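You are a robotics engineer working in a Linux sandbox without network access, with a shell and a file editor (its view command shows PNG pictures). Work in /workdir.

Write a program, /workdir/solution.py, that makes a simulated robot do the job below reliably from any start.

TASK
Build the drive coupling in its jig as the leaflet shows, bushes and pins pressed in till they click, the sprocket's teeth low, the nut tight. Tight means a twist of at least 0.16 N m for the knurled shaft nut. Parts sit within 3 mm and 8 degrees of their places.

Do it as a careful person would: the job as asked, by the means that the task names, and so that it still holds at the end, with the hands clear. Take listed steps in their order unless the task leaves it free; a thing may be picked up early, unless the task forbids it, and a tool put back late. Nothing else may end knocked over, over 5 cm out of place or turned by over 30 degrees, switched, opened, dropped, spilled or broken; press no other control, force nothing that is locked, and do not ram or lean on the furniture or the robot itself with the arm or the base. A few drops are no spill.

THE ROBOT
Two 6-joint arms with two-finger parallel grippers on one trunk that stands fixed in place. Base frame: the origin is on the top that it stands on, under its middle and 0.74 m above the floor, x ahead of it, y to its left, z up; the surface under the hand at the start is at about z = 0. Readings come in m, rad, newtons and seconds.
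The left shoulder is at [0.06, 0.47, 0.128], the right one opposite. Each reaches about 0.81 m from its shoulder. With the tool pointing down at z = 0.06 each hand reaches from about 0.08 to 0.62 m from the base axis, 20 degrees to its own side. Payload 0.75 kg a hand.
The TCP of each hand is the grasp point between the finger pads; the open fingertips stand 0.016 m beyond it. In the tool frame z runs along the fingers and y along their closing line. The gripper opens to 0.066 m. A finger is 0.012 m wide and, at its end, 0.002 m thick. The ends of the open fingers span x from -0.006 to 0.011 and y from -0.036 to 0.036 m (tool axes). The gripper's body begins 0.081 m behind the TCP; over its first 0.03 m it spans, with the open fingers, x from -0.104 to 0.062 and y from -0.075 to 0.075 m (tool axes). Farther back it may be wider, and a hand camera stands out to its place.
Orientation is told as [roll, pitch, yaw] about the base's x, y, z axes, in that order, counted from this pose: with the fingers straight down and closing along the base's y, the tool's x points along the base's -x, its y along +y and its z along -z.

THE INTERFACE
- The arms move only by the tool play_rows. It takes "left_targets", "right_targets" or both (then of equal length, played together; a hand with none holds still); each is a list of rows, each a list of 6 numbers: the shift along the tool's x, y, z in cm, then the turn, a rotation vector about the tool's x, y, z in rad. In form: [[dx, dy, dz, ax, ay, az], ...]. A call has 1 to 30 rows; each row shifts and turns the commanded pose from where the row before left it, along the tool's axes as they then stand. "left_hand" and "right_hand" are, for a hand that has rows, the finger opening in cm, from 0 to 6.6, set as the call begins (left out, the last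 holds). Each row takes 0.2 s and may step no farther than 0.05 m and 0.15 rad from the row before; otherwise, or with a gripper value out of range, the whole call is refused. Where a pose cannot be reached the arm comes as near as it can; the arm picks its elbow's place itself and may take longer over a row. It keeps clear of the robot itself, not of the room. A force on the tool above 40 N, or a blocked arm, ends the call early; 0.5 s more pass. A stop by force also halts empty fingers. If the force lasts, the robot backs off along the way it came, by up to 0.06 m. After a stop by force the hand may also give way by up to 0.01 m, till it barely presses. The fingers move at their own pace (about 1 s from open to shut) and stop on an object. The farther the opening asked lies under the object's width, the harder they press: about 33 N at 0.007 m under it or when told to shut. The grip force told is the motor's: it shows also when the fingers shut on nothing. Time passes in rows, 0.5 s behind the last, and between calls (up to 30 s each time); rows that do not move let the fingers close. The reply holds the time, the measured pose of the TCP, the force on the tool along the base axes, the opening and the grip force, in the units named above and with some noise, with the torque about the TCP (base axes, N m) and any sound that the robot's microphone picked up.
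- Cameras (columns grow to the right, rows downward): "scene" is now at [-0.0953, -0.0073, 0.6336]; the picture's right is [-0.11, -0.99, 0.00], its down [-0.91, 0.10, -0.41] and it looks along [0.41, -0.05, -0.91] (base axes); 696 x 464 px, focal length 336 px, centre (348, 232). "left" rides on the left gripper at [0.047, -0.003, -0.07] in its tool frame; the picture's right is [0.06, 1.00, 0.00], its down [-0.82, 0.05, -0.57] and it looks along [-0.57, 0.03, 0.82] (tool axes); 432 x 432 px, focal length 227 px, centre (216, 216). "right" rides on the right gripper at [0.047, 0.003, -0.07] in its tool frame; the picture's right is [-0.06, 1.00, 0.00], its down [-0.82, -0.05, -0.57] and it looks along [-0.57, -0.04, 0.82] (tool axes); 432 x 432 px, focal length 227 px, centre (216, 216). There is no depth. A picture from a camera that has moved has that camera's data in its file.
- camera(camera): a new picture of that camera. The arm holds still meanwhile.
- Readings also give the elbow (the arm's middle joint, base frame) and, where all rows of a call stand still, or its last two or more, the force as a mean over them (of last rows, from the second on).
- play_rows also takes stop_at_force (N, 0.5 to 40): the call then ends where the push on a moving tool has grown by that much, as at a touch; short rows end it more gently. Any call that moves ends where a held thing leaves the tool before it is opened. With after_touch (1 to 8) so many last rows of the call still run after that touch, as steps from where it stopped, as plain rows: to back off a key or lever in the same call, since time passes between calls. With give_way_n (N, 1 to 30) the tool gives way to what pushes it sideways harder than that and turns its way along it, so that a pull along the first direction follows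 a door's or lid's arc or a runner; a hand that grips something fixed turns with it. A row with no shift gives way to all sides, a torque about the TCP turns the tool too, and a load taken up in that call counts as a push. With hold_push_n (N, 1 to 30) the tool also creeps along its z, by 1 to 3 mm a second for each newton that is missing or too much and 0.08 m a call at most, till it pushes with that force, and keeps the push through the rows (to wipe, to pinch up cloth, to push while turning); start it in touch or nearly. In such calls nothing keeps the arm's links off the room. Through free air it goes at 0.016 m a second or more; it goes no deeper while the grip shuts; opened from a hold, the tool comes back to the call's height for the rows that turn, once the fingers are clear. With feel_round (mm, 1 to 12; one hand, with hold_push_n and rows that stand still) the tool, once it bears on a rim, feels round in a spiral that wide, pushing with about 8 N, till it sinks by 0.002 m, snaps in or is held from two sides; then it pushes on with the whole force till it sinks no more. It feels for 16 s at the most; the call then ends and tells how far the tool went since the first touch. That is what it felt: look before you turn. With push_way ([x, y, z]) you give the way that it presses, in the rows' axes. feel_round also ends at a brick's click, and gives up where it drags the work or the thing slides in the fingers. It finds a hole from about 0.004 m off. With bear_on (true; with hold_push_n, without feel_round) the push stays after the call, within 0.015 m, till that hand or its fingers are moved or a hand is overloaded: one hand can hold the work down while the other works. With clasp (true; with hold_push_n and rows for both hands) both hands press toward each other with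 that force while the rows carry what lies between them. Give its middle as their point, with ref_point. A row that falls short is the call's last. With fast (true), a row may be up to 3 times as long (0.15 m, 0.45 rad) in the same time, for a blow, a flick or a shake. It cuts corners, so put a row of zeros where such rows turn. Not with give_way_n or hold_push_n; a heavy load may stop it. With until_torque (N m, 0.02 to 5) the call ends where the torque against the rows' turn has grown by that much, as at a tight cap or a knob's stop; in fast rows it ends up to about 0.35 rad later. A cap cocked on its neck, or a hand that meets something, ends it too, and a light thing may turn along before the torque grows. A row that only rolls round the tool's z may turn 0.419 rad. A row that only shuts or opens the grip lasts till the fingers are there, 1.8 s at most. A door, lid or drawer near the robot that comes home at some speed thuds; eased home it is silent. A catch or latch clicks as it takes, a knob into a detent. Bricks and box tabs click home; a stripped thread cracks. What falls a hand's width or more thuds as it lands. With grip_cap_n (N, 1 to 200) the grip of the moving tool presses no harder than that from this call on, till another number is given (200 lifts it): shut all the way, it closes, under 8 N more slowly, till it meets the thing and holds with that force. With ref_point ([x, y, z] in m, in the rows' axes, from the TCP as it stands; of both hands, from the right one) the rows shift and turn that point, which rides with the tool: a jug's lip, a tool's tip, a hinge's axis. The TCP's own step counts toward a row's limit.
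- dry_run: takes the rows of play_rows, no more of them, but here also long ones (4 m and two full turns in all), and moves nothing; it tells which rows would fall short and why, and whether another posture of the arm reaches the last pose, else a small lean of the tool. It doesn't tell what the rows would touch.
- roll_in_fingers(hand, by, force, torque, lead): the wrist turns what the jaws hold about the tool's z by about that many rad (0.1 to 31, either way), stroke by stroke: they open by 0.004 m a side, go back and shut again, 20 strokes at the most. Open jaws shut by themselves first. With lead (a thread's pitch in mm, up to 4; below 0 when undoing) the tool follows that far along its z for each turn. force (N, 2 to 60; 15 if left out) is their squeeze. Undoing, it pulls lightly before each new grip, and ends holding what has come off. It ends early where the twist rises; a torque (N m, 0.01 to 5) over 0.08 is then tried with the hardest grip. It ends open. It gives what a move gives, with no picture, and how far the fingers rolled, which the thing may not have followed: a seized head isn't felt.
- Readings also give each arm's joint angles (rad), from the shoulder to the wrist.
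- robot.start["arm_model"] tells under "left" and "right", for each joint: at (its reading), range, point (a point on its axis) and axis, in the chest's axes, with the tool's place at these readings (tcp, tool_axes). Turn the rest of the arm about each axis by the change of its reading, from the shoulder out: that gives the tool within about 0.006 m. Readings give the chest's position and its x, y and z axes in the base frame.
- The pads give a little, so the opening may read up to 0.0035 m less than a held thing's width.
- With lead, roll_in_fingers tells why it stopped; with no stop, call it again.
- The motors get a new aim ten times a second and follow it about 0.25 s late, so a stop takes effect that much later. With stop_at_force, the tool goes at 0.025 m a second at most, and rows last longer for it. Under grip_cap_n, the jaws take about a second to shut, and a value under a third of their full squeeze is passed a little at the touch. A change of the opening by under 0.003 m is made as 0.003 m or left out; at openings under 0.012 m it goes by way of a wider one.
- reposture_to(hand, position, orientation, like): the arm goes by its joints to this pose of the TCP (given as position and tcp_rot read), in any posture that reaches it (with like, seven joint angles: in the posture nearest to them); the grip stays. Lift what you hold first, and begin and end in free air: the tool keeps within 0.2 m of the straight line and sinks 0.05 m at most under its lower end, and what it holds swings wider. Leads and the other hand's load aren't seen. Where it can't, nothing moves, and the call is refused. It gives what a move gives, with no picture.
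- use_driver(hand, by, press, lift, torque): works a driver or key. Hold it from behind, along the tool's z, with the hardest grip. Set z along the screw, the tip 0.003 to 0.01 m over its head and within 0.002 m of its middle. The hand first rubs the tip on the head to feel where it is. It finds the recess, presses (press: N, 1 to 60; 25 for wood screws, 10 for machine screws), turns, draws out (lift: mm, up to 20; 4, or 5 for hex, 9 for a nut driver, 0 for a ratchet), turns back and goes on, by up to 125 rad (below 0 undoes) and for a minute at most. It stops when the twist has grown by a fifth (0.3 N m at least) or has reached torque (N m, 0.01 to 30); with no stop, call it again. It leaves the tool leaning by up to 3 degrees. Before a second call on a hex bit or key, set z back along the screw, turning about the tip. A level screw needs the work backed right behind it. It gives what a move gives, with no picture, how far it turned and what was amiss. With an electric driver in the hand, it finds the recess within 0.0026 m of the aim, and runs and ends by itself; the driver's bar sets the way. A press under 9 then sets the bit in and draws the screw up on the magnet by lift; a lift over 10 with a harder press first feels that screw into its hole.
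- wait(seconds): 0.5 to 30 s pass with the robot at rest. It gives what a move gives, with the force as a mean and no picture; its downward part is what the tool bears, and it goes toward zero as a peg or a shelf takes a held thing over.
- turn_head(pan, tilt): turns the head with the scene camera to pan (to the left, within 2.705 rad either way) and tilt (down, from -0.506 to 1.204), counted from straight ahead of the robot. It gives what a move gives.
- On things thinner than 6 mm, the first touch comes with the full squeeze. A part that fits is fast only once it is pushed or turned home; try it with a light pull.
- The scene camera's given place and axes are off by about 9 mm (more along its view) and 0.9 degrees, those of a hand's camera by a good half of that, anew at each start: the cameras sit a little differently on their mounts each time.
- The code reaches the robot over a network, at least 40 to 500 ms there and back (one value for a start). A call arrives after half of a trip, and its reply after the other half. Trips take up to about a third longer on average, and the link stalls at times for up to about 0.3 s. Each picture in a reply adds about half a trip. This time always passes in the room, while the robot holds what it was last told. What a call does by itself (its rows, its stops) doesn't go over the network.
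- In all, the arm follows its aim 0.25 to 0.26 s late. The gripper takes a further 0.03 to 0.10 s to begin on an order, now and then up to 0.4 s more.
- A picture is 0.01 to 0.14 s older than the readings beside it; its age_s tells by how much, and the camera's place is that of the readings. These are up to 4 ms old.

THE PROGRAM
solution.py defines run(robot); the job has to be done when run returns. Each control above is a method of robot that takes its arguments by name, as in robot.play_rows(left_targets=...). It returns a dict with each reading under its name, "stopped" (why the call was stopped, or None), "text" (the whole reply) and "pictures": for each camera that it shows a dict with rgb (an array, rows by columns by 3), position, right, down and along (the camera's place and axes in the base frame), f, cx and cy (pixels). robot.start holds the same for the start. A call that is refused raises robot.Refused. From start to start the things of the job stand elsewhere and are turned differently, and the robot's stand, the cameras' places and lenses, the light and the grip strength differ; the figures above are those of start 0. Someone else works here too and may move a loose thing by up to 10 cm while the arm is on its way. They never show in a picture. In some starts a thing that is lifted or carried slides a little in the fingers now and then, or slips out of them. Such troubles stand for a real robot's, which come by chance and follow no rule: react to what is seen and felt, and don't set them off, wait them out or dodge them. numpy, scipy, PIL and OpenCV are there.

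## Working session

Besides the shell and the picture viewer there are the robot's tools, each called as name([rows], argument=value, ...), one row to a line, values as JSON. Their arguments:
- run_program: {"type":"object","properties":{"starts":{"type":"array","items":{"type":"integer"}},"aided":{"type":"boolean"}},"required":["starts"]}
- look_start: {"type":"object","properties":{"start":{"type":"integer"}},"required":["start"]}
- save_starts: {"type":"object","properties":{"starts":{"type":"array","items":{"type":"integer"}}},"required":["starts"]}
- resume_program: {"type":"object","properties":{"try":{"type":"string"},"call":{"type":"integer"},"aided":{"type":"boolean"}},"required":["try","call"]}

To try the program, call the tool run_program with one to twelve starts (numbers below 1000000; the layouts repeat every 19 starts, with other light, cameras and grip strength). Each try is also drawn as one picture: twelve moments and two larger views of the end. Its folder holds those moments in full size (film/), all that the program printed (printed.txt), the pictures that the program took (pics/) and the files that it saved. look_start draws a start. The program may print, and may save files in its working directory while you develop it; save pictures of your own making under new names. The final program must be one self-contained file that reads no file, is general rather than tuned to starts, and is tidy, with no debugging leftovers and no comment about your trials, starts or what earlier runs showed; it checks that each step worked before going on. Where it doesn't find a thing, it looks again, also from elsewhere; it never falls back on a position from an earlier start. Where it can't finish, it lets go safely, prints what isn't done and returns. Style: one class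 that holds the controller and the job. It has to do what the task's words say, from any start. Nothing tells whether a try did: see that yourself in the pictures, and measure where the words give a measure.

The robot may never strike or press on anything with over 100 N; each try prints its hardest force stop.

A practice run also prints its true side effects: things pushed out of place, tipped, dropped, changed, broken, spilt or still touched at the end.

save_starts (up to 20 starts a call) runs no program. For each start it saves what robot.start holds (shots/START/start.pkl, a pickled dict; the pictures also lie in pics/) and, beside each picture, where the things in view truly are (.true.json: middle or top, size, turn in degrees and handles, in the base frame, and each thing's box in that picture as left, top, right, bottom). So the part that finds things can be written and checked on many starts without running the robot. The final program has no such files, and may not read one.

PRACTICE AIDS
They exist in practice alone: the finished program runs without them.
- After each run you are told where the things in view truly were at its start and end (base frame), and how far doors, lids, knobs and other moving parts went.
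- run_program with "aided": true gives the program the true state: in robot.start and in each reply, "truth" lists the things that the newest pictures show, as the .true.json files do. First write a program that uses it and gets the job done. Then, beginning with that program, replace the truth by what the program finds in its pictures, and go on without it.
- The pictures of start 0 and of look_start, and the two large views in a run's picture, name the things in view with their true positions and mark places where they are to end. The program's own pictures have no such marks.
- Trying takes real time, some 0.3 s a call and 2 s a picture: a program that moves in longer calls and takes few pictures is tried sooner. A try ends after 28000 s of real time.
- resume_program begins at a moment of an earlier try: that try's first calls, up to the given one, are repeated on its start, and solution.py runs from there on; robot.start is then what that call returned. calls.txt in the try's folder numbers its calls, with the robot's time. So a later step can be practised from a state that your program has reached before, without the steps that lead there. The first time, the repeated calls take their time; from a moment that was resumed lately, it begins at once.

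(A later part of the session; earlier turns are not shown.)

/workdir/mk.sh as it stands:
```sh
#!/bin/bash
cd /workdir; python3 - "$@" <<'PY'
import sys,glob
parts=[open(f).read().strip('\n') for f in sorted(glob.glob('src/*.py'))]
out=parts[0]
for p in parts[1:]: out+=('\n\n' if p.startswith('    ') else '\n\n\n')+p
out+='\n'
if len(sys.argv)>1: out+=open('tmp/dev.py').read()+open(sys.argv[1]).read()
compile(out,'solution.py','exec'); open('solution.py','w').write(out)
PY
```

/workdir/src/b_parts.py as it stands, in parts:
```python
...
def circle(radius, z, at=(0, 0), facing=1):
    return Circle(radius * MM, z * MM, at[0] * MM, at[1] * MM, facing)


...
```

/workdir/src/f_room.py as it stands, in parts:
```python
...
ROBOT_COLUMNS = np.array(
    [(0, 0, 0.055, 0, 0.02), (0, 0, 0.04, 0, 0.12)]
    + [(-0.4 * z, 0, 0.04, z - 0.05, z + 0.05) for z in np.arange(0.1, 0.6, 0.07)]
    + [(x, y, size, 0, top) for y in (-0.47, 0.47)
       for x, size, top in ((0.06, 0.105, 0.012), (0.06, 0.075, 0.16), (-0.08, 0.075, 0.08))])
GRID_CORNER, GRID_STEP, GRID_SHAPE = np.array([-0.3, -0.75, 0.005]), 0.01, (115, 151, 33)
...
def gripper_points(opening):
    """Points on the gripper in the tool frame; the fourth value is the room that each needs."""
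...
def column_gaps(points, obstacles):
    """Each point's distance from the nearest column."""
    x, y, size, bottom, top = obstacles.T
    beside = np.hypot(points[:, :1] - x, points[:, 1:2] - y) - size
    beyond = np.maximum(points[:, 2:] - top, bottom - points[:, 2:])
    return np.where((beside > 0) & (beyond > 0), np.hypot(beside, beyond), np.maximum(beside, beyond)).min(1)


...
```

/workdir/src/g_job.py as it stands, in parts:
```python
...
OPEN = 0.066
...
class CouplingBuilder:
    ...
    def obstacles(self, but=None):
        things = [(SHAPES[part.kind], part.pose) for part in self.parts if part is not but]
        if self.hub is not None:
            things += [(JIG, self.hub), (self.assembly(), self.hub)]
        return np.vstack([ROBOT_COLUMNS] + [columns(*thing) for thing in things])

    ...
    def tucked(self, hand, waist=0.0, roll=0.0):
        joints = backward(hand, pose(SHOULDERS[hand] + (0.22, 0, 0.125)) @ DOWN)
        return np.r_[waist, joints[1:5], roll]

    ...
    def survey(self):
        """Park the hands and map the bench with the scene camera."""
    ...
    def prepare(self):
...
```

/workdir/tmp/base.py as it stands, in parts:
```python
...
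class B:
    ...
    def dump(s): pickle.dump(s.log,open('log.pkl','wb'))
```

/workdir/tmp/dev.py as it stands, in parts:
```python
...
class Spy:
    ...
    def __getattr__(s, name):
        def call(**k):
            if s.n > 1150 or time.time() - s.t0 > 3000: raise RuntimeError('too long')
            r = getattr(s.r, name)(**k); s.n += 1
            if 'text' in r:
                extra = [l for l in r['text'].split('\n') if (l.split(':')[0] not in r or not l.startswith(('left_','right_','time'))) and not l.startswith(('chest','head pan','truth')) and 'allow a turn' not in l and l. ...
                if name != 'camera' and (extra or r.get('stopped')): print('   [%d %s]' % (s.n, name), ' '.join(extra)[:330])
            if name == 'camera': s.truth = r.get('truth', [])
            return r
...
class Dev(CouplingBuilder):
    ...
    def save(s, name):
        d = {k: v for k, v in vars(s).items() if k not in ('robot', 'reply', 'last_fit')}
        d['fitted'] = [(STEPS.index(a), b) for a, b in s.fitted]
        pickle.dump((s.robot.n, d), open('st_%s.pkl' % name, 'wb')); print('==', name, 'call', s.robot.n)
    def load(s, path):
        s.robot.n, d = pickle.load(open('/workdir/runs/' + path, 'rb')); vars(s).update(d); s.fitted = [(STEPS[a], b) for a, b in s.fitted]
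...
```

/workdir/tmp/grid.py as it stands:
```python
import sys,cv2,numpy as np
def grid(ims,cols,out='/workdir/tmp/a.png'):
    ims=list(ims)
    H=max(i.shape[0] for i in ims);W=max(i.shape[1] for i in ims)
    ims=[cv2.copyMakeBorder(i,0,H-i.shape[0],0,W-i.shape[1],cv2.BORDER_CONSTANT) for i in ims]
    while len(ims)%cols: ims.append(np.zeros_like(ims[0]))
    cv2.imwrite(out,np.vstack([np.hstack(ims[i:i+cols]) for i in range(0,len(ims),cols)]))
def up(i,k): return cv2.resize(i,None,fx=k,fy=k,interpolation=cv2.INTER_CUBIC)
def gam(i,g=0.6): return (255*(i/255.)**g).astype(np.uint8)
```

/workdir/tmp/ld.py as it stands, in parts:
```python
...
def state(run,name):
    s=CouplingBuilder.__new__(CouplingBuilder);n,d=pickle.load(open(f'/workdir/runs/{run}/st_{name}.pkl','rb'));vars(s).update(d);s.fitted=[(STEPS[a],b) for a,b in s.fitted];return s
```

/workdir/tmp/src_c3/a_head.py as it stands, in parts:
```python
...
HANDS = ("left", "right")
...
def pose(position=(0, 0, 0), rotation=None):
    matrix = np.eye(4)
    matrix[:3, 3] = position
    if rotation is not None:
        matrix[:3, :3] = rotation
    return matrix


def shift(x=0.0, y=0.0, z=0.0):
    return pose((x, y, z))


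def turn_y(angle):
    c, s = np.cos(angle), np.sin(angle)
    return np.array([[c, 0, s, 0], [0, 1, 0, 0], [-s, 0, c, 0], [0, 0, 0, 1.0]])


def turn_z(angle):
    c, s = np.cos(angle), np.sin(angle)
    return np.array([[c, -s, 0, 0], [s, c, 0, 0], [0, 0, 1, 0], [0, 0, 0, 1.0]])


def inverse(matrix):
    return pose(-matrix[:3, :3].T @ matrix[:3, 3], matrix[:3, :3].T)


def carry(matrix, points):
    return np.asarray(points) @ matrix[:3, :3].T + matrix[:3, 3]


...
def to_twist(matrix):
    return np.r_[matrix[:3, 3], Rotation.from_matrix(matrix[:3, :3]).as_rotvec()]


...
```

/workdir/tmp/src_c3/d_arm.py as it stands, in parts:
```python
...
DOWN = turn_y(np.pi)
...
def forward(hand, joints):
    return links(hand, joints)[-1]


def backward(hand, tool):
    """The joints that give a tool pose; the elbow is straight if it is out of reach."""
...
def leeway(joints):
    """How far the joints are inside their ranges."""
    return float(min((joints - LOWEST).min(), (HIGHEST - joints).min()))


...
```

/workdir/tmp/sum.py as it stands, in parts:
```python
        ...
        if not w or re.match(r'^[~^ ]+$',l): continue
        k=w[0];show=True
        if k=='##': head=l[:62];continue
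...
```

```bash
cd /workdir && sed -i "s/and 'allow a turn' not in l and l.strip()/and 'allow a turn' not in l and not l.startswith('stops so far') and l.strip()/" tmp/dev.py && sed -i "s/        k=w\[0\];show=True/        if re.match(r'^\\\\[\\\\d+ \\\\w+\\\\] stops so far: \\\\d+, the hardest at \\\\d+ N( heard: snap)?\$',l): continue\n        k=w[0];show=True/" tmp/sum.py && for r in 026_start1/ 026_start4 026_start6; do python3 tmp/sum.py ${r%/} 130 | awk '/^=====/{p=($2=="'${r%/}'")} p' | uniq -c | cut -c5- | tail -60; done
```

```text
  1 ===== 026_start1
  1 ## bush left cost 0.0 lean 0 [0.21 0.12] ov 0.67 cpu 0.5
  1   SEARCH bush 235 237 [([0.12, 0.35])]
  1 ## bush left cost 0.1 lean 15 [0.12 0.35] ov 0.92 cpu 5.1
  1   [242 play_rows] left hand out of reach, approached as far as the arm can: row 1 (row 1: the arm would meet the robot's body; short
  1   [246 play_rows] left hand out of reach, approached as far as the arm can: row 3 (row 3: the arm would meet the robot's body; short
  1   feel 279 21 (0.7 -1.3 0.3 F3) (-0.1 -0.1 -1.8 F2) (0.4 0.5 -5.0 F1) (0.2 0.6 -8.2 F2) w 0.0227 lean 1.5
  1 ## pin right cost 1.0 lean 30 [0.12 -0.2 ] ov 0.76 cpu 0.2
  1   SEARCH pin 551 577 [([0.05, -0.1 ])]
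  1 ## pin right cost 13.9 lean 30 [0.05 -0.1 ] ov 0.81 ('put', ([
  1   the hand is held up
  1 ## pin right cost 19.3 lean 30 [0.05 -0.1 ] ov 0.81 ('put', ([
  1   the hand is held up
  1 ## pin right cost 1.2 lean 30 [0.05 -0.11] ov 0.81 ('put', ([0
  1   the hand is held up
  1 ## pin right cost 1.3 lean 30 [0.05 -0.11] ov 0.81 ('put', ([0
  4   the hand is held up
  1 ## pin right cost 1.4 lean 30 [0.05 -0.11] ov 0.81 ('put', ([0
  2   the hand is held up
  1 ## pin right cost 1.5 lean 30 [0.05 -0.11] ov 0.81 ('put', ([0
  1   the hand is held up
  1   [856 play_rows] stops so far: 1, the hardest at 40 N stopped in row 3 (right hand): the force on the tool passed its limit at 40 N
  1   the right arm was stopped: stopped in row 3 (right hand): the force on the tool passed its limit at 40 N (the readings are from af
  1 ## pin right cost 1.6 lean 30 [0.05 -0.11] ov 0.81 ('put', ([0
  1   [882 play_rows] stops so far: 2, the hardest at 40 N stopped in row 2 (right hand): the force on the tool passed its limit at 40 N
  1   the right arm was stopped: stopped in row 2 (right hand): the force on the tool passed its limit at 40 N (the readings are from af
  1   the hand is held up
  1   Traceback (most recent call last):
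  1   File "solution.py", line 1711, in run
  1   try: s.build()
  1   File "solution.py", line 1578, in build
  1   raise Setback(f"the {step.kind} is not fitted")
  1   <run_path>.Setback: the pin is not fitted
  1   last == 09 call 549
  1 ===== 026_start4
  1 ## pin left cost 1.5 lean 15 [0.49 0.1 ] ov 0.71 ('put', ([0.1
  1   measure 447 FAIL [0.49 0.1 ]
  1   the pin is not where it was
  1   measure 454 FAIL [0.49 0.1 ]
  1   the pin is not where it was
 14   no pin is in sight and in reach
  1   Traceback (most recent call last):
  1   File "solution.py", line 1711, in run
  1   try: s.build()
  1   File "solution.py", line 1578, in build
  1   raise Setback(f"the {step.kind} is not fitted")
  1   <run_path>.Setback: the pin is not fitted
  1   last == 08 call 443
  1 ===== 026_start6
  1 ## bush left cost 0.0 lean 0 [-0.08 0.27] ov 0.81 cpu 1.3
  1   measure 82 FAIL [-0.08 0.27]
  1   the bush is not where it was
  1 ## bush left cost 0.0 lean 0 [-0.1 0.34] ov 0.82 cpu 0.3
  1   feel 279 22 (-0.3 1.3 -1.0 F-2) (0.5 -0.6 -4.0 F4) (0.5 0.3 -5.8 F1) (0.4 -0.1 -7.0 F4) w 0.0227 lean 1.0
  1 ## pin right cost 1.0 lean 30 [-0.12 -0.11] ov 0.76 ('put', ([
  2   the hand is held up
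  1 ## pin right cost 1.0 lean 30 [-0.12 -0.11] ov 0.78 ('put', ([
  1   the hand is held up
  1 ## pin right cost 1.0 lean 30 [-0.12 -0.11] ov 0.76 ('put', ([
  2   the hand is held up
  1 ## pin left cost 1.0 lean 30 [0.14 0.09] ov 0.84 cpu 0.4
  9   no pin is in sight and in reach
  1   Traceback (most recent call last):
  1   File "solution.py", line 1711, in run
  1   try: s.build()
  1   File "solution.py", line 1578, in build
  1   raise Setback(f"the {step.kind} is not fitted")
  1   <run_path>.Setback: the pin is not fitted
  1   last == 08 call 650
```

```bash
cd /workdir && cat tmp/u6.py; for s in 1 4 6 9 11 7 10 3; do ls runs/026_start$s/pics | grep scene.png | tail -1; done; python3 - <<'E'
import glob,cv2,numpy as np
ims=[]
for s in (1,4,6,9):
    f=sorted(glob.glob(f'/workdir/runs/026_start{s}/pics/*scene.png'))[-1]
    im=cv2.imread(f);cv2.putText(im,str(s),(5,20),0,.7,(0,255,255),2);ims.append(im)
cv2.imwrite('/workdir/tmp/a.png',np.vstack([np.hstack(ims[:2]),np.hstack(ims[2:])]))
ims=[]
for s in (11,7,10,3):
    f=sorted(glob.glob(f'/workdir/runs/026_start{s}/pics/*scene.png'))[-1]
    im=cv2.imread(f);cv2.putText(im,str(s),(5,20),0,.7,(0,255,255),2);ims.append(im)
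cv2.imwrite('/workdir/tmp/b.png',np.vstack([np.hstack(ims[:2]),np.hstack(ims[2:])]))
E
```

```text
exec(open('/workdir/tmp/ld.py').read())
f=sorted(glob.glob(sys.argv[1]+'/pics/*scene.png'))[int(sys.argv[2]) if len(sys.argv)>2 else -1];j=json.load(open(f[:-3]+'json'));print(f,list(j))
j=j.get('camera',j);p=dict(j,rgb=cv2.imread(f)[...,::-1])
v=make_view(p,told_pose(p));k=classify_pixels(v);ft=find_hub(v,k)
v.hidden=silhouette(v,JIG,ft.pose,1);k=classify_pixels(v);im=p['rgb'][...,::-1].copy();im2=im.copy();im2[k.thing]=im2[k.thing]//2+np.uint8([0,127,0]);im2[v.hidden]//=2
im2=up(im2,2).copy()
for g in find_parts(v,k):
    c=(project(v,g.pose[:3,3])*2).astype(int);cv2.putText(im2,'%s %.2f'%(g.kind,g.overlap),(int(c[0])+12,int(c[1])),0,.5,(255,255,255),1)
grid([im2[160:720,200:1200]],1)
938_scene.png
519_scene.png
712_scene.png
609_scene.png
988_scene.png
759_scene.png
876_scene.png
952_scene.png
```

View /workdir/tmp/a.png

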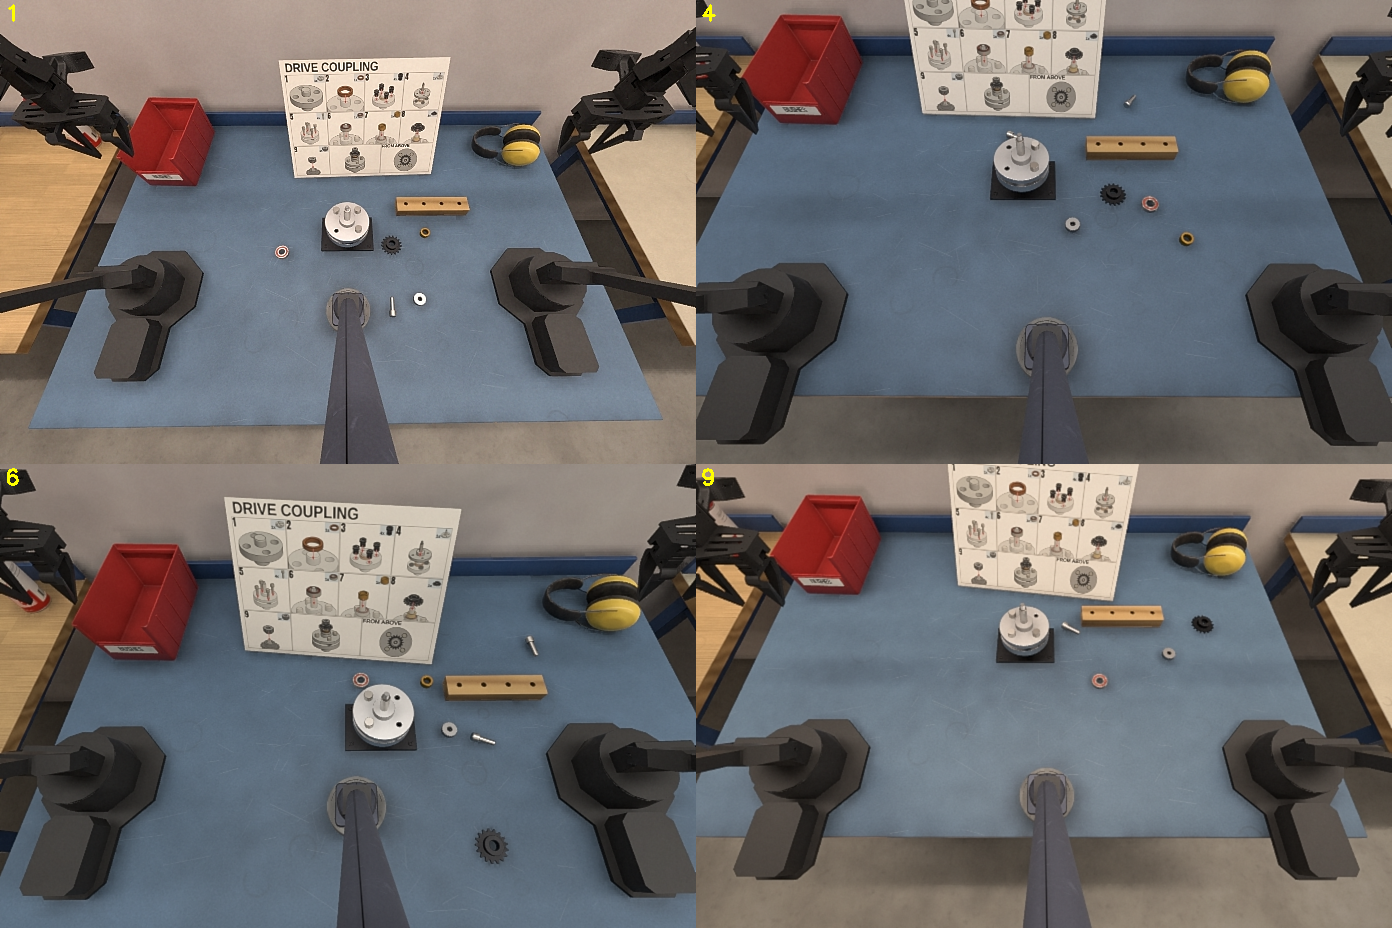

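View /workdir/tmp/b.png

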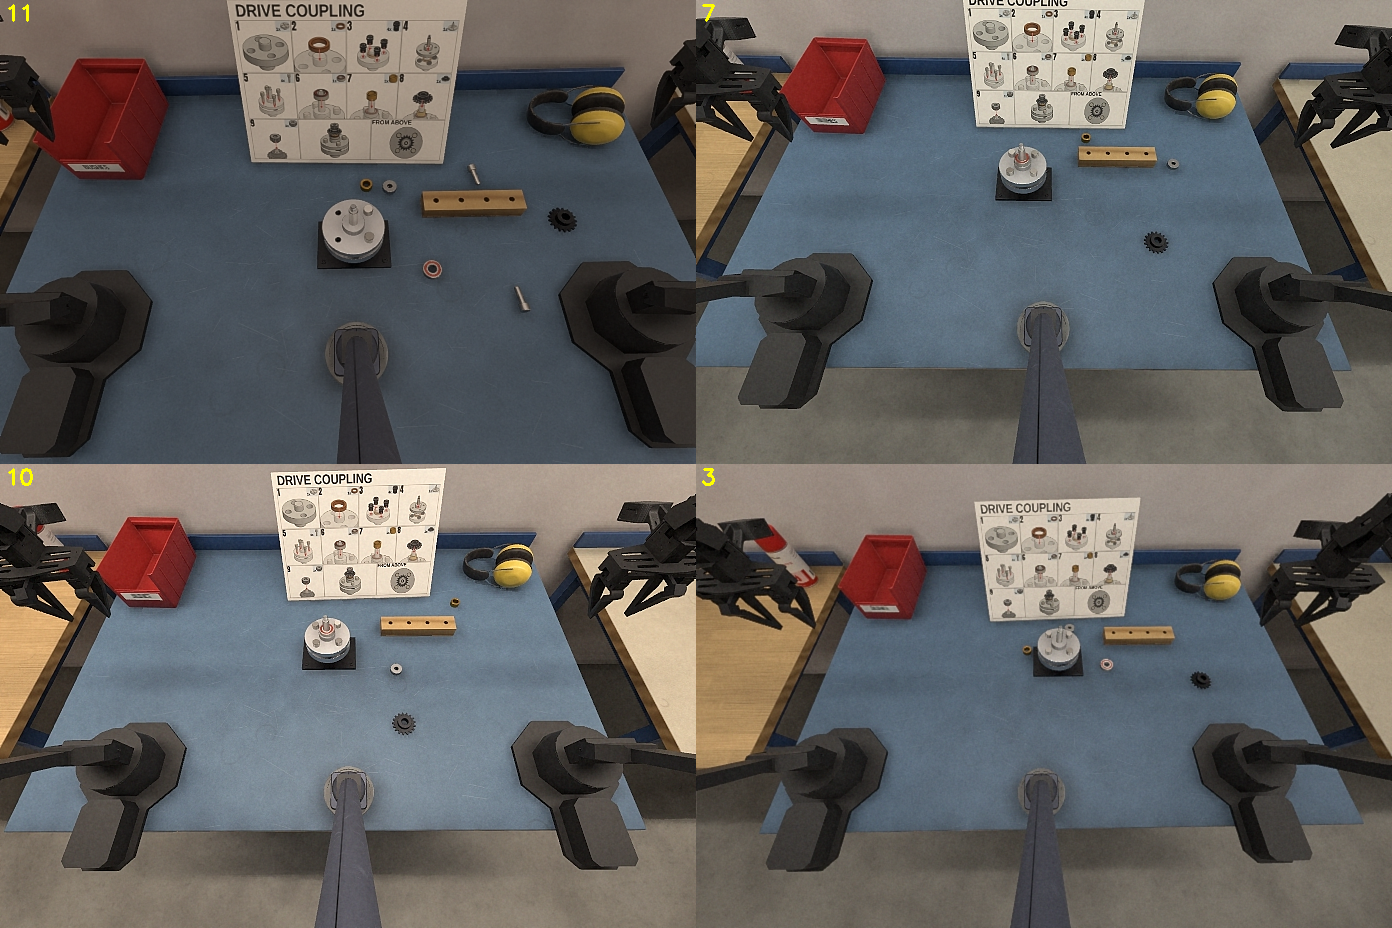

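```bash
cd /workdir && for r in 026_start9 026_start11 026_start7 026_start10 026_start3 026_start0 026_start8; do python3 tmp/sum.py ${r%/} 130 | grep -v 'File "\|try: s\|Traceback\|raise Setback' | uniq -c | cut -c5- | tail -45; done
```

```text
  1 ===== 026_start9
  1 ## pin left cost 1.0 lean 30 [0.21 0.08] ov 0.74 cpu 0.2
 13   no pin is in sight and in reach
  1   <run_path>.Setback: the pin is not fitted
  1   last == 09 call 543
  1   [970 play_rows] right hand out of reach, approached as far as the arm can: row 1 (row 1: the arm would meet the robot's body; shor
  1   [972 play_rows] right hand out of reach, approached as far as the arm can: row 1 (row 1: the arm would meet the robot's body; shor
  1   [974 play_rows] right hand out of reach, approached as far as the arm can: row 1 (row 1: the arm would meet the robot's body; shor
  1   [976 play_rows] right hand out of reach, approached as far as the arm can: row 1 (row 1: the arm would meet the robot's body; shor
  1   [978 play_rows] right hand out of reach, approached as far as the arm can: row 1 (row 1: the arm would meet the robot's body; shor
  1   [980 play_rows] right hand out of reach, approached as far as the arm can: row 1 (row 1: the arm would meet the robot's body; shor
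  1   the hand is held up
  1 ## pin right cost 1.4 lean 30 [0.12 -0.3 ] ov 0.83 cpu 0.3
  1   [992 play_rows] right hand out of reach, approached as far as the arm can: row 2 (row 2: the arm would meet the robot's body; shor
  1   [994 play_rows] right hand out of reach, approached as far as the arm can: row 1 (row 1: the arm would meet the robot's body; shor
  1   [996 play_rows] right hand out of reach, approached as far as the arm can: row 1 (row 1: the arm would meet the robot's body; shor
  1   [998 play_rows] right hand out of reach, approached as far as the arm can: row 1 (row 1: the arm would meet the robot's body; shor
  1   [1000 play_rows] right hand out of reach, approached as far as the arm can: row 1 (row 1: the arm would meet the robot's body; sho
  1   [1002 play_rows] right hand out of reach, approached as far as the arm can: row 1 (row 1: the arm would meet the robot's body; sho
  1   [1004 play_rows] right hand out of reach, approached as far as the arm can: row 1 (row 1: the arm would meet the robot's body; sho
  1   [1006 play_rows] right hand out of reach, approached as far as the arm can: row 1 (row 1: the arm would meet the robot's body; sho
  1   [1008 play_rows] right hand out of reach, approached as far as the arm can: row 1 (row 1: the arm would meet the robot's body; sho
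  1   [1010 play_rows] right hand out of reach, approached as far as the arm can: row 1 (row 1: the arm would meet the robot's body; sho
  1   [1012 play_rows] right hand out of reach, approached as far as the arm can: row 1 (row 1: the arm would meet the robot's body; sho
  1   [1014 play_rows] right hand out of reach, approached as far as the arm can: row 1 (row 1: the arm would meet the robot's body; sho
  1   [1016 play_rows] right hand out of reach, approached as far as the arm can: row 1 (row 1: the arm would meet the robot's body; sho
  1   [1018 play_rows] right hand out of reach, approached as far as the arm can: row 1 (row 1: the arm would meet the robot's body; sho
  1   [1020 play_rows] right hand out of reach, approached as far as the arm can: row 1 (row 1: the arm would meet the robot's body; sho
  1   [1022 play_rows] right hand out of reach, approached as far as the arm can: row 1 (row 1: the arm would meet the robot's body; sho
  1   [1024 play_rows] right hand out of reach, approached as far as the arm can: row 1 (row 1: the arm would meet the robot's body; sho
  1   [1026 play_rows] right hand out of reach, approached as far as the arm can: row 1 (row 1: the arm would meet the robot's body; sho
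  1   the hand is held up
  1 ## pin right cost 1.3 lean 30 [0.12 -0.3 ] ov 0.83 cpu 0.3
  1   [1038 play_rows] right hand out of reach, approached as far as the arm can: row 2 (row 2: the arm would meet the robot's body; sho
  1   [1040 play_rows] right hand out of reach, approached as far as the arm can: row 1 (row 1: the arm would meet the robot's body; sho
  1   [1042 play_rows] right hand out of reach, approached as far as the arm can: row 1 (row 1: the arm would meet the robot's body; sho
  1   [1044 play_rows] right hand out of reach, approached as far as the arm can: row 1 (row 1: the arm would meet the robot's body; sho
  1   [1050 play_rows] right hand out of reach, approached as far as the arm can: row 1 (row 1: the arm would meet the robot's body; sho
  1   [1052 play_rows] right hand out of reach, approached as far as the arm can: row 1 (row 1: the arm would meet the robot's body; sho
  1   [1054 play_rows] right hand out of reach, approached as far as the arm can: row 1 (row 1: the arm would meet the robot's body; sho
  1   [1056 play_rows] right hand out of reach, approached as far as the arm can: row 1 (row 1: the arm would meet the robot's body; sho
  1   [1058 play_rows] right hand out of reach, approached as far as the arm can: row 1 (row 1: the arm would meet the robot's body; sho
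  1   [1060 play_rows] right hand out of reach, approached as far as the arm can: row 1 (row 1: the arm would meet the robot's body; sho
  1   [1062 play_rows] right hand out of reach, approached as far as the arm can: row 1 (row 1: the arm would meet the robot's body; sho
  1   [1064 play_rows] right hand out of reach, approached as far as the arm can: row 1 (row 1: the arm would meet the robot's body; sho
  1   [1066 play_rows] right hand out of reach, approached as far as the arm can: row 1 (row 1: the arm would meet the robot's body; sho
  1   [1068 play_rows] right hand out of reach, approached as far as the arm can: row 1 (row 1: the arm would meet the robot's body; sho
  1   the hand is held up
  1   <run_path>.Setback: the pin is not fitted
  1   last == 08 call 496
  1 ===== 026_start7
  1 ## upper hub left cost 0.0 lean 0 [0.54 0.37] ov 0.95 cpu 0.1
  1   measure 307 q 0.95 [-15.4 -5.7 0.2 9.7]
  1 ## bearing left cost 2.5 lean 15 [0.37 -0.08] ov 0.91 cpu 5.0
  1   SEARCH collar 659 694 [([0.52, -0.11])]
  9   no collar is in sight and in reach
  1   <run_path>.Setback: the collar is not fitted
  1   last == 11 call 657
  1 ===== 026_start10
  1 ## upper hub left cost 0.0 lean 0 [0.51 0.37] ov 0.92 cpu 0.1
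  1   held 303 q 0.85 [0.1 0 4.9 0.1 0.1 -1.1]
  1 ## pin left cost 1.0 lean 22 [0.23 -0.12] ov 0.65 cpu 0.2
  1   SEARCH pin 503 513 [([0.44, 0.06])]
  1 ## collar right cost 1.2 lean 15 [0.53 -0.31] ov 0.82 cpu 4.8
  2   the hand is held up
  1 ## collar right cost 1.2 lean 15 [0.53 -0.31] ov 0.82 cpu 4.9
  1   the hand is held up
  1 ## collar right cost 1.2 lean 15 [0.53 -0.31] ov 0.82 cpu 4.8
  1   the hand is held up
  1 ## collar right cost 1.2 lean 15 [0.53 -0.31] ov 0.82 cpu 4.9
  1   the hand is held up
  1 ## collar right cost 1.2 lean 15 [0.53 -0.31] ov 0.82 cpu 4.7
  3   the hand is held up
  1 ## collar right cost 1.2 lean 15 [0.53 -0.31] ov 0.82 cpu 4.6
  1   the hand is held up
  1   <run_path>.Setback: the collar is not fitted
  1   last == 11 call 616
  1 ===== 026_start3
  1 ## upper hub left cost 0.0 lean 15 [0.34 0.15] ov 0.96 cpu 0.1
  1   feel 363 16 (0.4 -0.5 -3.2 F-1) (0.6 -0.1 -3.2 F-2) (0.3 -1.0 -3.2 F2) (0.8 -0.3 -3.4 F8) w 0.0152 lean 0.2
  1 ## pin right cost 1.0 lean 30 [0.23 -0.28] ov 0.84 cpu 0.3
  1   measure 448 FAIL [0.23 -0.28]
  1   the pin is not where it was
  1 ## pin left cost 0.9 lean 30 [0.22 -0.13] ov 0.79 cpu 0.2
  1   held 569 q 0.70 [8.6 0.4 7.4 0 14.1 -0.8]
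  1   feel 587 13 (0.5 -1.6 -0.9 F4) (0.3 -1.3 -0.9 F4) (-0.6 -0.8 -1.0 F5) (-0.5 -1.2 -1.2 F3) w 0.0156 lean 0.6
  1   feel 607 15 (0.1 -1.4 -0.2 F0) (-0.1 -1.9 -0.6 F4) (-0.4 -2.4 -1.2 F7) (-1.5 -1.0 -0.8 F6) w 0.0156 lean 0.5
  1   feel 625 13 (0.2 -1.5 -0.0 F0) (-1.0 -1.6 -0.3 F5) (-0.2 -1.6 -0.1 F4) (-1.2 0.0 -0.1 F2) w 0.0156 lean 0.2
  1   the pin does not go in
  1   PUT BACK 627
  1   held 629 q 0.88 [-6.2 -0.9 -5.4 0.2 -9.7 1.4]
  1 ## pin left cost 0.9 lean 30 [0.11 -0.13] ov 0.81 cpu 0.2
  1   [681 play_rows] heard: pop stops so far: 1, the hardest at 56 N stopped in row 1 (right hand): the force on the tool passed its li
  1   press 682 ['pop']
  1   the right arm was stopped: stopped in row 1 (right hand): the force on the tool passed its limit at 56 N (the readings are from af
  1   hub 689 q 0.46 [0.9 1.7 2.1 -0.2 0.1 -1.5]
  1   inspect 689 q 0.47 rise 0.8 [0.3 0.3 0.8 -1.3 1.6 0 ]
  1   [691 play_rows] heard: pop stops so far: 2, the hardest at 56 N stopped in row 1 (right hand): the force on the tool passed its li
  1   [692 reposture_to] heard: snap stops so far: 2, the hardest at 56 N
  1   press 692 ['pop', 'pop']
  1   the right arm was stopped: stopped in row 1 (right hand): the force on the tool passed its limit at 52 N (the readings are from af
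  1   SEARCH pin 697 734 [([0.51, -0.29])]
  1 ## pin right cost 3.2 lean 30 [0.51 -0.29] ov 0.79 cpu 3.3
  1   [788 play_rows] heard: snap stops so far: 2, the hardest at 56 N
  1   SEARCH pin 793 843 []
  1   no pin is in sight and in reach
  1   SEARCH pin 845 895 []
  1   no pin is in sight and in reach
  1   nd; go(); s.save('%02d' % len(s.fitted))
  1   setattr(Dev, name, lambda s, *a, **k: f(s, lambda: base(s, *a, **k), *a, **k))
  1   if self.searches > 3: raise RuntimeError('searches')
  1   RuntimeError: searches
  1   last == 09 call 791
  1 ===== 026_start0
  1 ## upper hub left cost 0.0 lean 0 [0.39 0.21] ov 0.97 cpu 0.1
  1   the upper hub has slipped
  1   [315 reposture_to] stopped (left hand): the held thing left the tool; the commanded pose is now the measured one
  1 ## pin right cost 1.8 lean 15 [0.24 -0.3 ] ov 0.71 ('put', ([0
  1   [582 play_rows] stopped in row 5 (right hand): the held thing left the tool; the commanded pose is now the measured one
  1   the right arm was stopped: stopped in row 5 (right hand): the held thing left the tool; the commanded pose is now the measured one
  1 ## sprocket right cost 0.2 lean 0 [0.27 -0.17] ov 0.86 cpu 0.2
  1   held 768 q 0.56 [-0.5 0 -0.5 0.1 -4.7 -0.1]
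  1   sink 785 4 (-0.4 0.2 3.8 F6) (-0.7 -0.2 3.6 F6) (-0.6 -0.0 3.2 F10) (-0.6 -0.0 3.1 F8) w 0.0308 lean 0.5
  1 ## nut right cost 1.3 lean 0 [0.31 -0.45] ov 0.78 cpu 0.1
  1   NUT turned 38.1 n 76 median 0.12 sd 0.021 [0.09, 0.11, 0.13, 0.12, 0.14, 0.25, 0.28, 0.37, 0.24]
  1   NUT true [(0.106, 179.0), (0.142, 8.0)] tip [-0.48 0.22 2.99] Fz 14.4
  1   NUT more [0.42, 0.48, 0.47, 0.51, 0.5, 0.51]
  1   NUT true [(0.106, 171.0), (0.142, -7.0)] tip [-0.49 0.6 -0.42] Fz 24.1
  1   NUT more [0.42, 0.44, 0.51, 0.45, 0.49, 0.47]
  1   NUT true [(0.106, 156.0), (0.142, -21.0)] tip [-0.84 0.64 -0.39] Fz 24.6
  1   last == 14 call 997
  1 ===== 026_start8
  1 ## pin right cost 1.0 lean 30 [0.25 -0.27] ov 0.77 cpu 0.5
  1   [335 play_rows] stopped in row 5 (right hand): the held thing left the tool; the commanded pose is now the measured one
  1   the right arm was stopped: stopped in row 5 (right hand): the held thing left the tool; the commanded pose is now the measured one
  1 ## bearing left cost 1.6 lean 0 [0.12 0.01] ov 0.93 cpu 0.3
  1   [603 play_rows] stopped in row 5 (left hand): the held thing left the tool; the commanded pose is now the measured one
  1   the left arm was stopped: stopped in row 5 (left hand): the held thing left the tool; the commanded pose is now the measured one
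  1 ## sprocket right cost 0.2 lean 15 [0.09 -0.22] ov 0.92 cpu 0.
  1   feel 719 20 (0.2 1.0 3.2 F5) (-0.4 -1.4 -0.0 F-2) (-1.0 -1.0 -4.0 F-3) (-0.7 -0.7 -9.5 F-5) w 0.0309 lean 1.5
  1   sink 723 4 (-0.5 0.1 2.7 F5) (-0.5 -0.2 2.4 F11) (-0.3 0.6 2.7 F1) (-0.4 0.1 2.5 F11) w 0.0309 lean 0.1
  1 ## nut left cost 1.3 lean 0 [0.12 -0.06] ov 0.94 cpu 0.1
  1   NUT turned 37.8 n 74 median 0.14 sd 0.019 [0.16, 0.15, 0.15, 0.16, 0.14, 0.22, 0.28, 0.37, 0.37]
  1   NUT true [(0.106, 86.0), (0.142, 164.0)] tip [0.78 -0.45 2.73] Fz 14.8
  1   NUT more [0.44, 0.46, 0.51, 0.54, 0.55, 0.53]
  1   NUT true [(0.106, 77.0), (0.142, 149.0)] tip [0.99 -1.08 0.03] Fz 20.2
  1   NUT more [0.49, 0.52, 0.49, 0.58, 0.58, 0.57]
  1   NUT true [(0.106, 63.0), (0.142, 135.0)] tip [0.57 -1.11 0.03] Fz 22.7
  1   last == 14 call 949
```

```bash
cd /workdir && cat >> tmp/ld.py <<'E'
def scene_pic(run,idx=-1):
    f=sorted(glob.glob(f'/workdir/runs/{run}/pics/*scene.png'),key=lambda f:int(f.split('/')[-1].split('_')[0]))[idx];j=json.load(open(f[:-3]+'json'));j=j.get('camera',j)
    return dict(j,rgb=cv2.imread(f)[...,::-1])
def last_state(run):
    return state(run,sorted(glob.glob(f'/workdir/runs/{run}/st_*.pkl'))[-1][-6:-4])
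def resurvey(s,run,idx=-1):
    p=scene_pic(run,idx);s.park=lambda h:None;s.robot=SimpleNamespace(camera=lambda camera:{'pictures':{'scene':p}});s.survey();return s
def clutter_map(s,k=6):
    H=((s.clutter<0)*(np.arange(GRID_SHAPE[2])+1)).max(2)
    im=cv2.applyColorMap(np.uint8(np.clip(H*12,0,255)),cv2.COLORMAP_JET);im[H==0]=255;im=up(im,k).copy()
    px=lambda x,y:(int(((y-GRID_CORNER[1])/GRID_STEP+.5)*k),int(((x-GRID_CORNER[0])/GRID_STEP+.5)*k))
    for x,y,r,b,t in s.obstacles(): cv2.circle(im,px(x,y),int(r/GRID_STEP*k),(0,0,0),1)
    return im[::-1,::-1][:].copy()
E
cat > tmp/p1.py <<'E'
exec(open('/workdir/tmp/ld.py').read())
ims=[]
for st in sys.argv[1:]:
    run='026_start'+st;s=resurvey(last_state(run),run)
    print(st,[(p.kind,p.pose[:2,3].round(3).tolist(),round(p.overlap,2),p.doubt) for p in s.parts])
    ims.append(clutter_map(s,4)[20:400,60:540])
grid(ims,3)
E
python3 tmp/p1.py 4 6 9 7 10 11
```

```text
4 [('bearing', [0.3, -0.214], np.float64(0.94), 0), ('sprocket', [0.324, -0.139], np.float64(0.89), 0), ('nut', [0.249, -0.051], np.float64(0.89), 0), ('collar', [0.218, -0.276], np.float64(0.85), 0), ('pin', [0.494, 0.097], np.float64(0.71), 0), ('pin', [0.617, -0.222], np.float64(0.64), 0)]
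6 [('bearing', [0.263, -0.015], np.float64(0.94), 0), ('sprocket', [-0.064, -0.234], np.float64(0.93), 0), ('pin', [0.327, -0.411], np.float64(0.91), 0), ('nut', [0.148, -0.189], np.float64(0.89), 0), ('collar', [0.26, -0.157], np.float64(0.78), 0), ('pin', [0.12, -0.277], np.float64(0.73), 0)]
9 [('sprocket', [0.43, -0.406], np.float64(0.92), 0), ('bearing', [0.26, -0.125], np.float64(0.88), 0), ('pin', [0.402, -0.085], np.float64(0.87), 0), ('nut', [0.333, -0.299], np.float64(0.85), 0), ('collar', [0.462, 0.063], np.float64(0.86), 0)]
7 [('sprocket', [0.198, -0.256], np.float64(0.88), 0), ('nut', [0.423, -0.338], np.float64(0.79), 0)]
10 [('sprocket', [0.156, -0.13], np.float64(0.91), 0), ('nut', [0.302, -0.123], np.float64(0.9), 0), ('collar', [0.534, -0.313], np.float64(0.82), 0)]
11 [('bearing', [0.156, -0.146], np.float64(0.94), 0), ('pin', [0.346, -0.264], np.float64(0.9), 0), ('nut', [0.339, -0.076], np.float64(0.88), 0), ('sprocket', [0.262, -0.418], np.float64(0.88), 0), ('pin', [0.124, -0.295], np.float64(0.83), 0), ('collar', [0.343, -0.027], np.float64(0.83), 0)]
```

View /workdir/tmp/a.png

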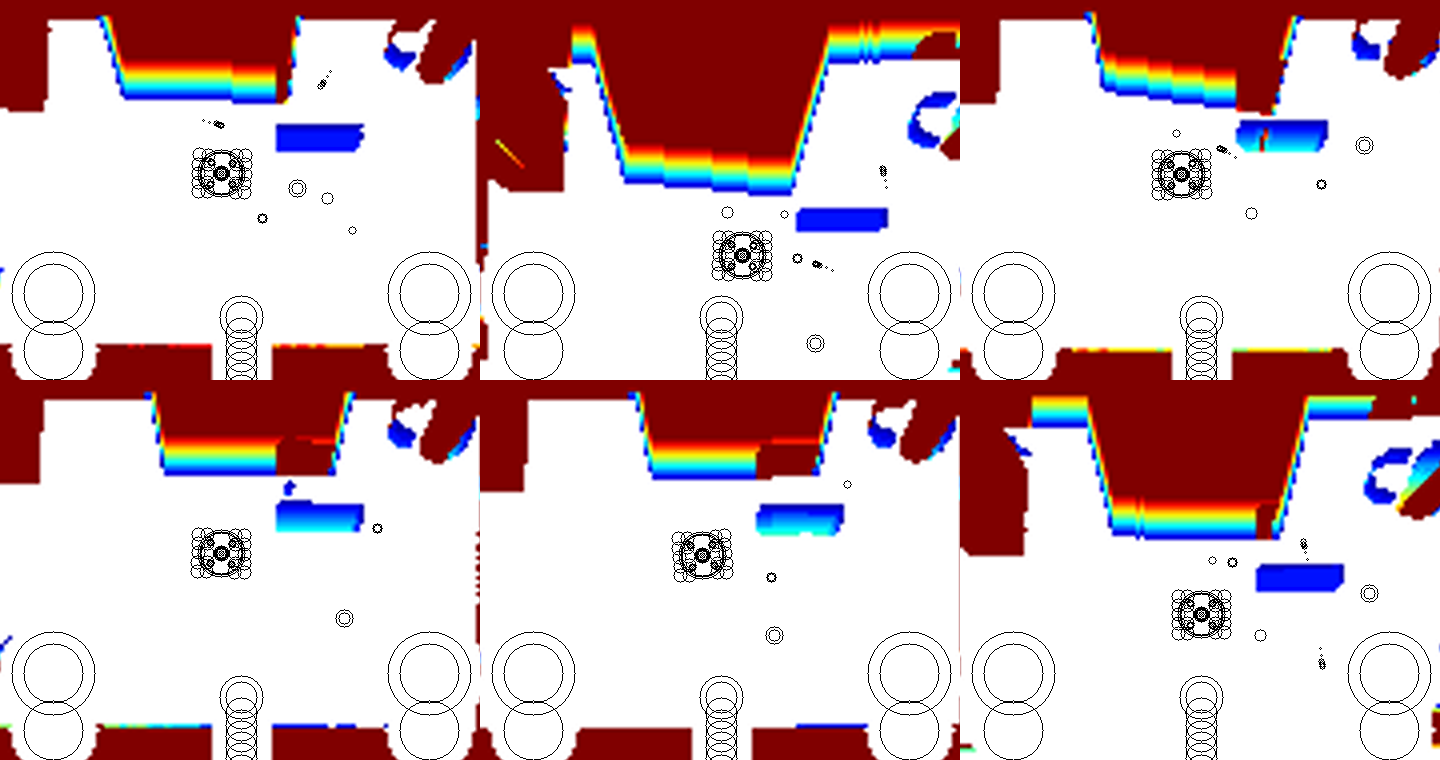

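```bash
cd /workdir && ls shots/0 shots/0/pics; python3 - <<'E'
import json,glob
j=json.load(open(glob.glob('/workdir/shots/0/pics/*scene.true.json')[0]))
T=j if isinstance(j,list) else j.get('things',j)
for t in T:
    if 'bush' in t['name'] : continue
    print(json.dumps(t)[:330])
E
```

```text
shots/0:
pics
start.pkl

shots/0/pics:
000_left.json
000_left.png
000_left.true.json
000_right.json
000_right.png
000_right.true.json
000_scene.json
000_scene.png
000_scene.true.json
{"name": "bronze thrust ring", "centre": [0.465, 0.053, 0.005], "size": [0.044, 0.044, 0.009], "yaw": -46.0, "tilt": 0, "foot_top_z": [0.0, 0.009], "box": [285, 122, 304, 139]}
{"name": "upper coupling hub", "centre": [0.386, 0.205, 0.039], "size": [0.11, 0.11, 0.078], "yaw": 179.0, "tilt": 0, "foot_top_z": [0.0, 0.078], "box": [201, 141, 253, 187]}
{"name": "ball bearing", "centre": [0.175, 0.0, 0.006], "size": [0.035, 0.035, 0.011], "yaw": 164.0, "tilt": 0, "foot_top_z": [0.0, 0.011], "box": [319, 233, 336, 251]}
{"name": "brass distance collar", "centre": [0.106, -0.12, 0.007], "size": [0.025, 0.025, 0.014], "yaw": -110.0, "tilt": 0, "foot_top_z": [0.0, 0.014], "box": [385, 261, 399, 275]}
{"name": "chain sprocket", "centre": [0.265, -0.163, 0.008], "size": [0.051, 0.051, 0.016], "yaw": 26.0, "tilt": 0, "foot_top_z": [0.0, 0.016], "box": [386, 184, 413, 208]}
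{"name": "drive pin", "centre": [0.249, -0.271, 0.007], "size": [0.017, 0.017, 0.047], "yaw": -180.0, "tilt": 84, "foot_top_z": [-0.005, 0.02], "box": [439, 189, 462, 202]}
{"name": "drive pin", "centre": [0.401, -0.081, 0.007], "size": [0.017, 0.017, 0.047], "yaw": 104.0, "tilt": 84, "foot_top_z": [-0.005, 0.02], "box": [351, 136, 359, 157]}
{"name": "drive pin", "centre": [0.4, 0.062, 0.007], "size": [0.017, 0.017, 0.047], "yaw": 35.0, "tilt": 84, "foot_top_z": [-0.005, 0.02], "box": [281, 147, 302, 157]}
{"name": "drive pin", "centre": [0.315, -0.294, 0.007], "size": [0.017, 0.017, 0.047], "yaw": -137.0, "tilt": 84, "foot_top_z": [-0.005, 0.02], "box": [451, 159, 459, 180]}
{"name": "knurled shaft nut", "centre": [0.309, -0.442, 0.008], "size": [0.029, 0.029, 0.016], "yaw": -56.0, "tilt": 0, "foot_top_z": [0.0, 0.016], "box": [512, 159, 528, 172]}
{"name": "pin block", "centre": [0.39, -0.24, 0.015], "size": [0.2, 0.044, 0.03], "yaw": -90.0, "tilt": 0, "foot_top_z": [0.0, 0.03], "box": [379, 127, 471, 158]}
{"name": "lower coupling hub", "centre": [0.31, 0.0, 0.043], "size": [0.11, 0.11, 0.065], "yaw": -90.0, "tilt": 0, "foot_top_z": [0.01, 0.075], "box": [293, 149, 347, 199]}
```

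```bash
cd /workdir && cat > tmp/p2.py <<'E'
import json,glob,cv2,numpy as np,sys
ims=[]
col={'ring':(0,100,200),'bush':(0,0,0),'pin':(255,0,0),'bearing':(200,0,200),'collar':(0,180,180),'sprocket':(90,90,90),'nut':(0,160,0),'hub':(0,0,255)}
for st in range(19):
    T={}
    for s in (st,st+19):
      for f in glob.glob(f'/workdir/shots/{s}/pics/*.true.json'):
        j=json.load(open(f));j=j if isinstance(j,list) else j.get('things',j)
        for t in j: T[(t['name'],round(t['centre'][0],2),round(t['centre'][1],2))]=t
      break
    im=np.full((290,340,3),255,np.uint8);k=300
    px=lambda x,y:(int(170-y*k),int(230-x*k))
    for t in T.values():
        n=t['name'].split()[-1];x,y=t['centre'][:2]
        if n=='block': cv2.polylines(im,[np.int32(cv2.boxPoints((px(x,y),(.2*k,.044*k),-t['yaw']-90)))],1,(0,120,200),2)
        elif n in col: cv2.circle(im,px(x,y),max(int(t['size'][0]/2*k),3),col[n],-1 if n!='hub' else 1)
        else: print(st,t['name'],t['centre'],t['size'])
    for c,r in (((0,0),.05),((.06,.47),.1),((.06,-.47),.1)): cv2.circle(im,px(*c),int(r*k),(150,150,150),1)
    cv2.putText(im,'%d n%d'%(st,len(T)),(3,15),0,.5,(0,0,0),1);cv2.rectangle(im,(0,0),(339,289),(0,0,0),1);ims.append(im)
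    h=[t for t in T.values() if 'lower' in t['name']];b=[t for t in T.values() if 'block' in t['name']]
    print(st,h[0]['centre'][:2],h[0]['yaw'],b and (np.subtract(b[0]['centre'][:2],h[0]['centre'][:2]).round(3),b[0]['yaw']))
ims.append(ims[0]*0)
cv2.imwrite('/workdir/tmp/a.png',np.vstack([np.hstack(ims[i:i+5]) for i in range(0,20,5)]))
E
python3 tmp/p2.py
```

```text
0 [0.31, 0.0] -90.0 (array([ 0.08, -0.24]), -90.0)
1 leaflet [0.504, -0.048, 0.133] [0.42, 0.193, 0.265]
1 [0.21, 0.0] -90.0 []
2 leaflet [0.503, 0.121, 0.133] [0.42, 0.193, 0.265]
2 [0.21, 0.1] -90.0 []
3 [0.36, -0.05] -90.0 (array([ 0.08, -0.24]), -90.0)
4 [0.36, 0.05] -90.0 (array([ 0.08, -0.24]), -90.0)
5 [0.31, 0.0] -90.0 (array([ 0.08, -0.24]), -90.0)
6 parts bin [0.44, 0.47, 0.063] [0.15, 0.235, 0.125]
6 ear defenders [0.46, -0.55, 0.041] [0.126, 0.191, 0.082]Traceback (most recent call last):
  File "/workdir/tmp/p2.py", line 21, in <module>
    print(st,h[0]['centre'][:2],h[0]['yaw'],b and (np.subtract(b[0]['centre'][:2],h[0]['centre'][:2]).round(3),b[0]['yaw']))
             ~^^^
IndexError: list index out of range
```

View /workdir/tmp/a.png

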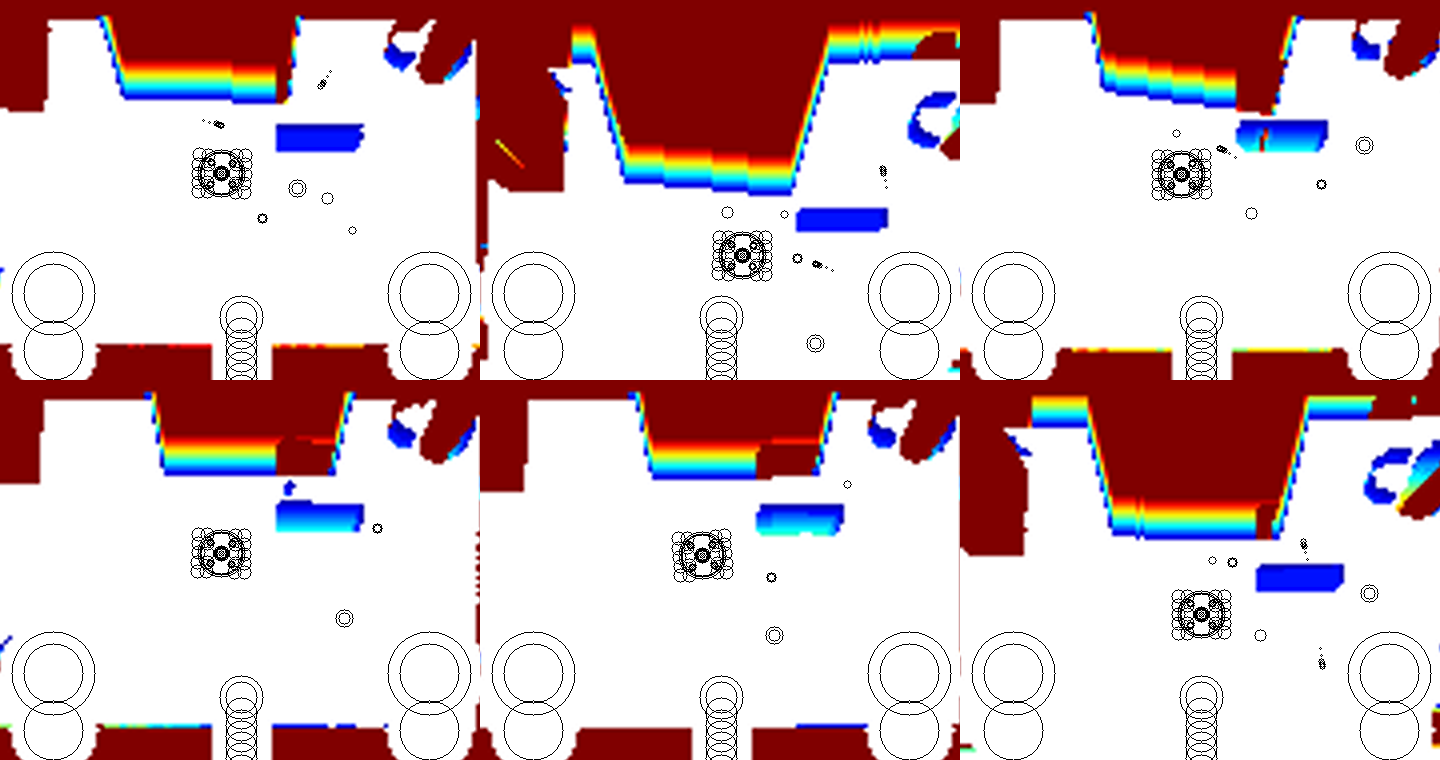

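```bash
cd /workdir && cat > tmp/x7.py <<'E'
def run(robot):
    s = Dev(robot)
    s.prepare(); s.survey(); s.save('00'); pickle.dump(s.robot.truth, open('truth.pkl', 'wb'))
    rng = np.random.default_rng(int(abs(s.hub[0, 3] * 1e7 + s.hub[1,3]*1e8))); out = []
    while len(out) < 220:
        hand = HANDS[rng.integers(2)]; side = 1 if hand == 'left' else -1
        x, y = (rng.uniform(-.16, .3), side * rng.uniform(.2, .62)) if rng.random() < .6 else (rng.uniform(-.16, .16), side * rng.uniform(-.08, .22))
        T = shift(x, y, rng.uniform(.015, .08)) @ turn_z(rng.uniform(0, 7)) @ turn_y(rng.uniform(-.65, .65)) @ DOWN
        q = backward(hand, T)
        if leeway(q) < 0: continue
        G = gripper_points(OPEN); g = (column_gaps(carry(T, G[:, :3]), ROBOT_COLUMNS) - G[:, 3]).min()
        if not -0.03 < g < 0.07: continue
        a = s.arms[hand].aim; b = s.tucked(hand, q[0], q[5])
        qs = list(np.linspace(a, b, 6)) + list(np.linspace(b, q, 5)[1:])
        Ts = [forward(hand, k) for k in qs]
        rows = [(to_twist(inverse(u) @ v) * [100, 100, 100, 1, 1, 1]).tolist() for u, v in zip(Ts, Ts[1:])]
        try: r = robot.dry_run(**{hand + '_targets': rows})
        except robot.Refused as e: r = {'text': 'REFUSED %s' % e}
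        out.append((hand, T, g, {k: v for k, v in r.items() if k != 'pictures'}))
    pickle.dump(out, open('dry.pkl', 'wb'))
E
./mk.sh tmp/x7.py
```

```text
(no output)
```

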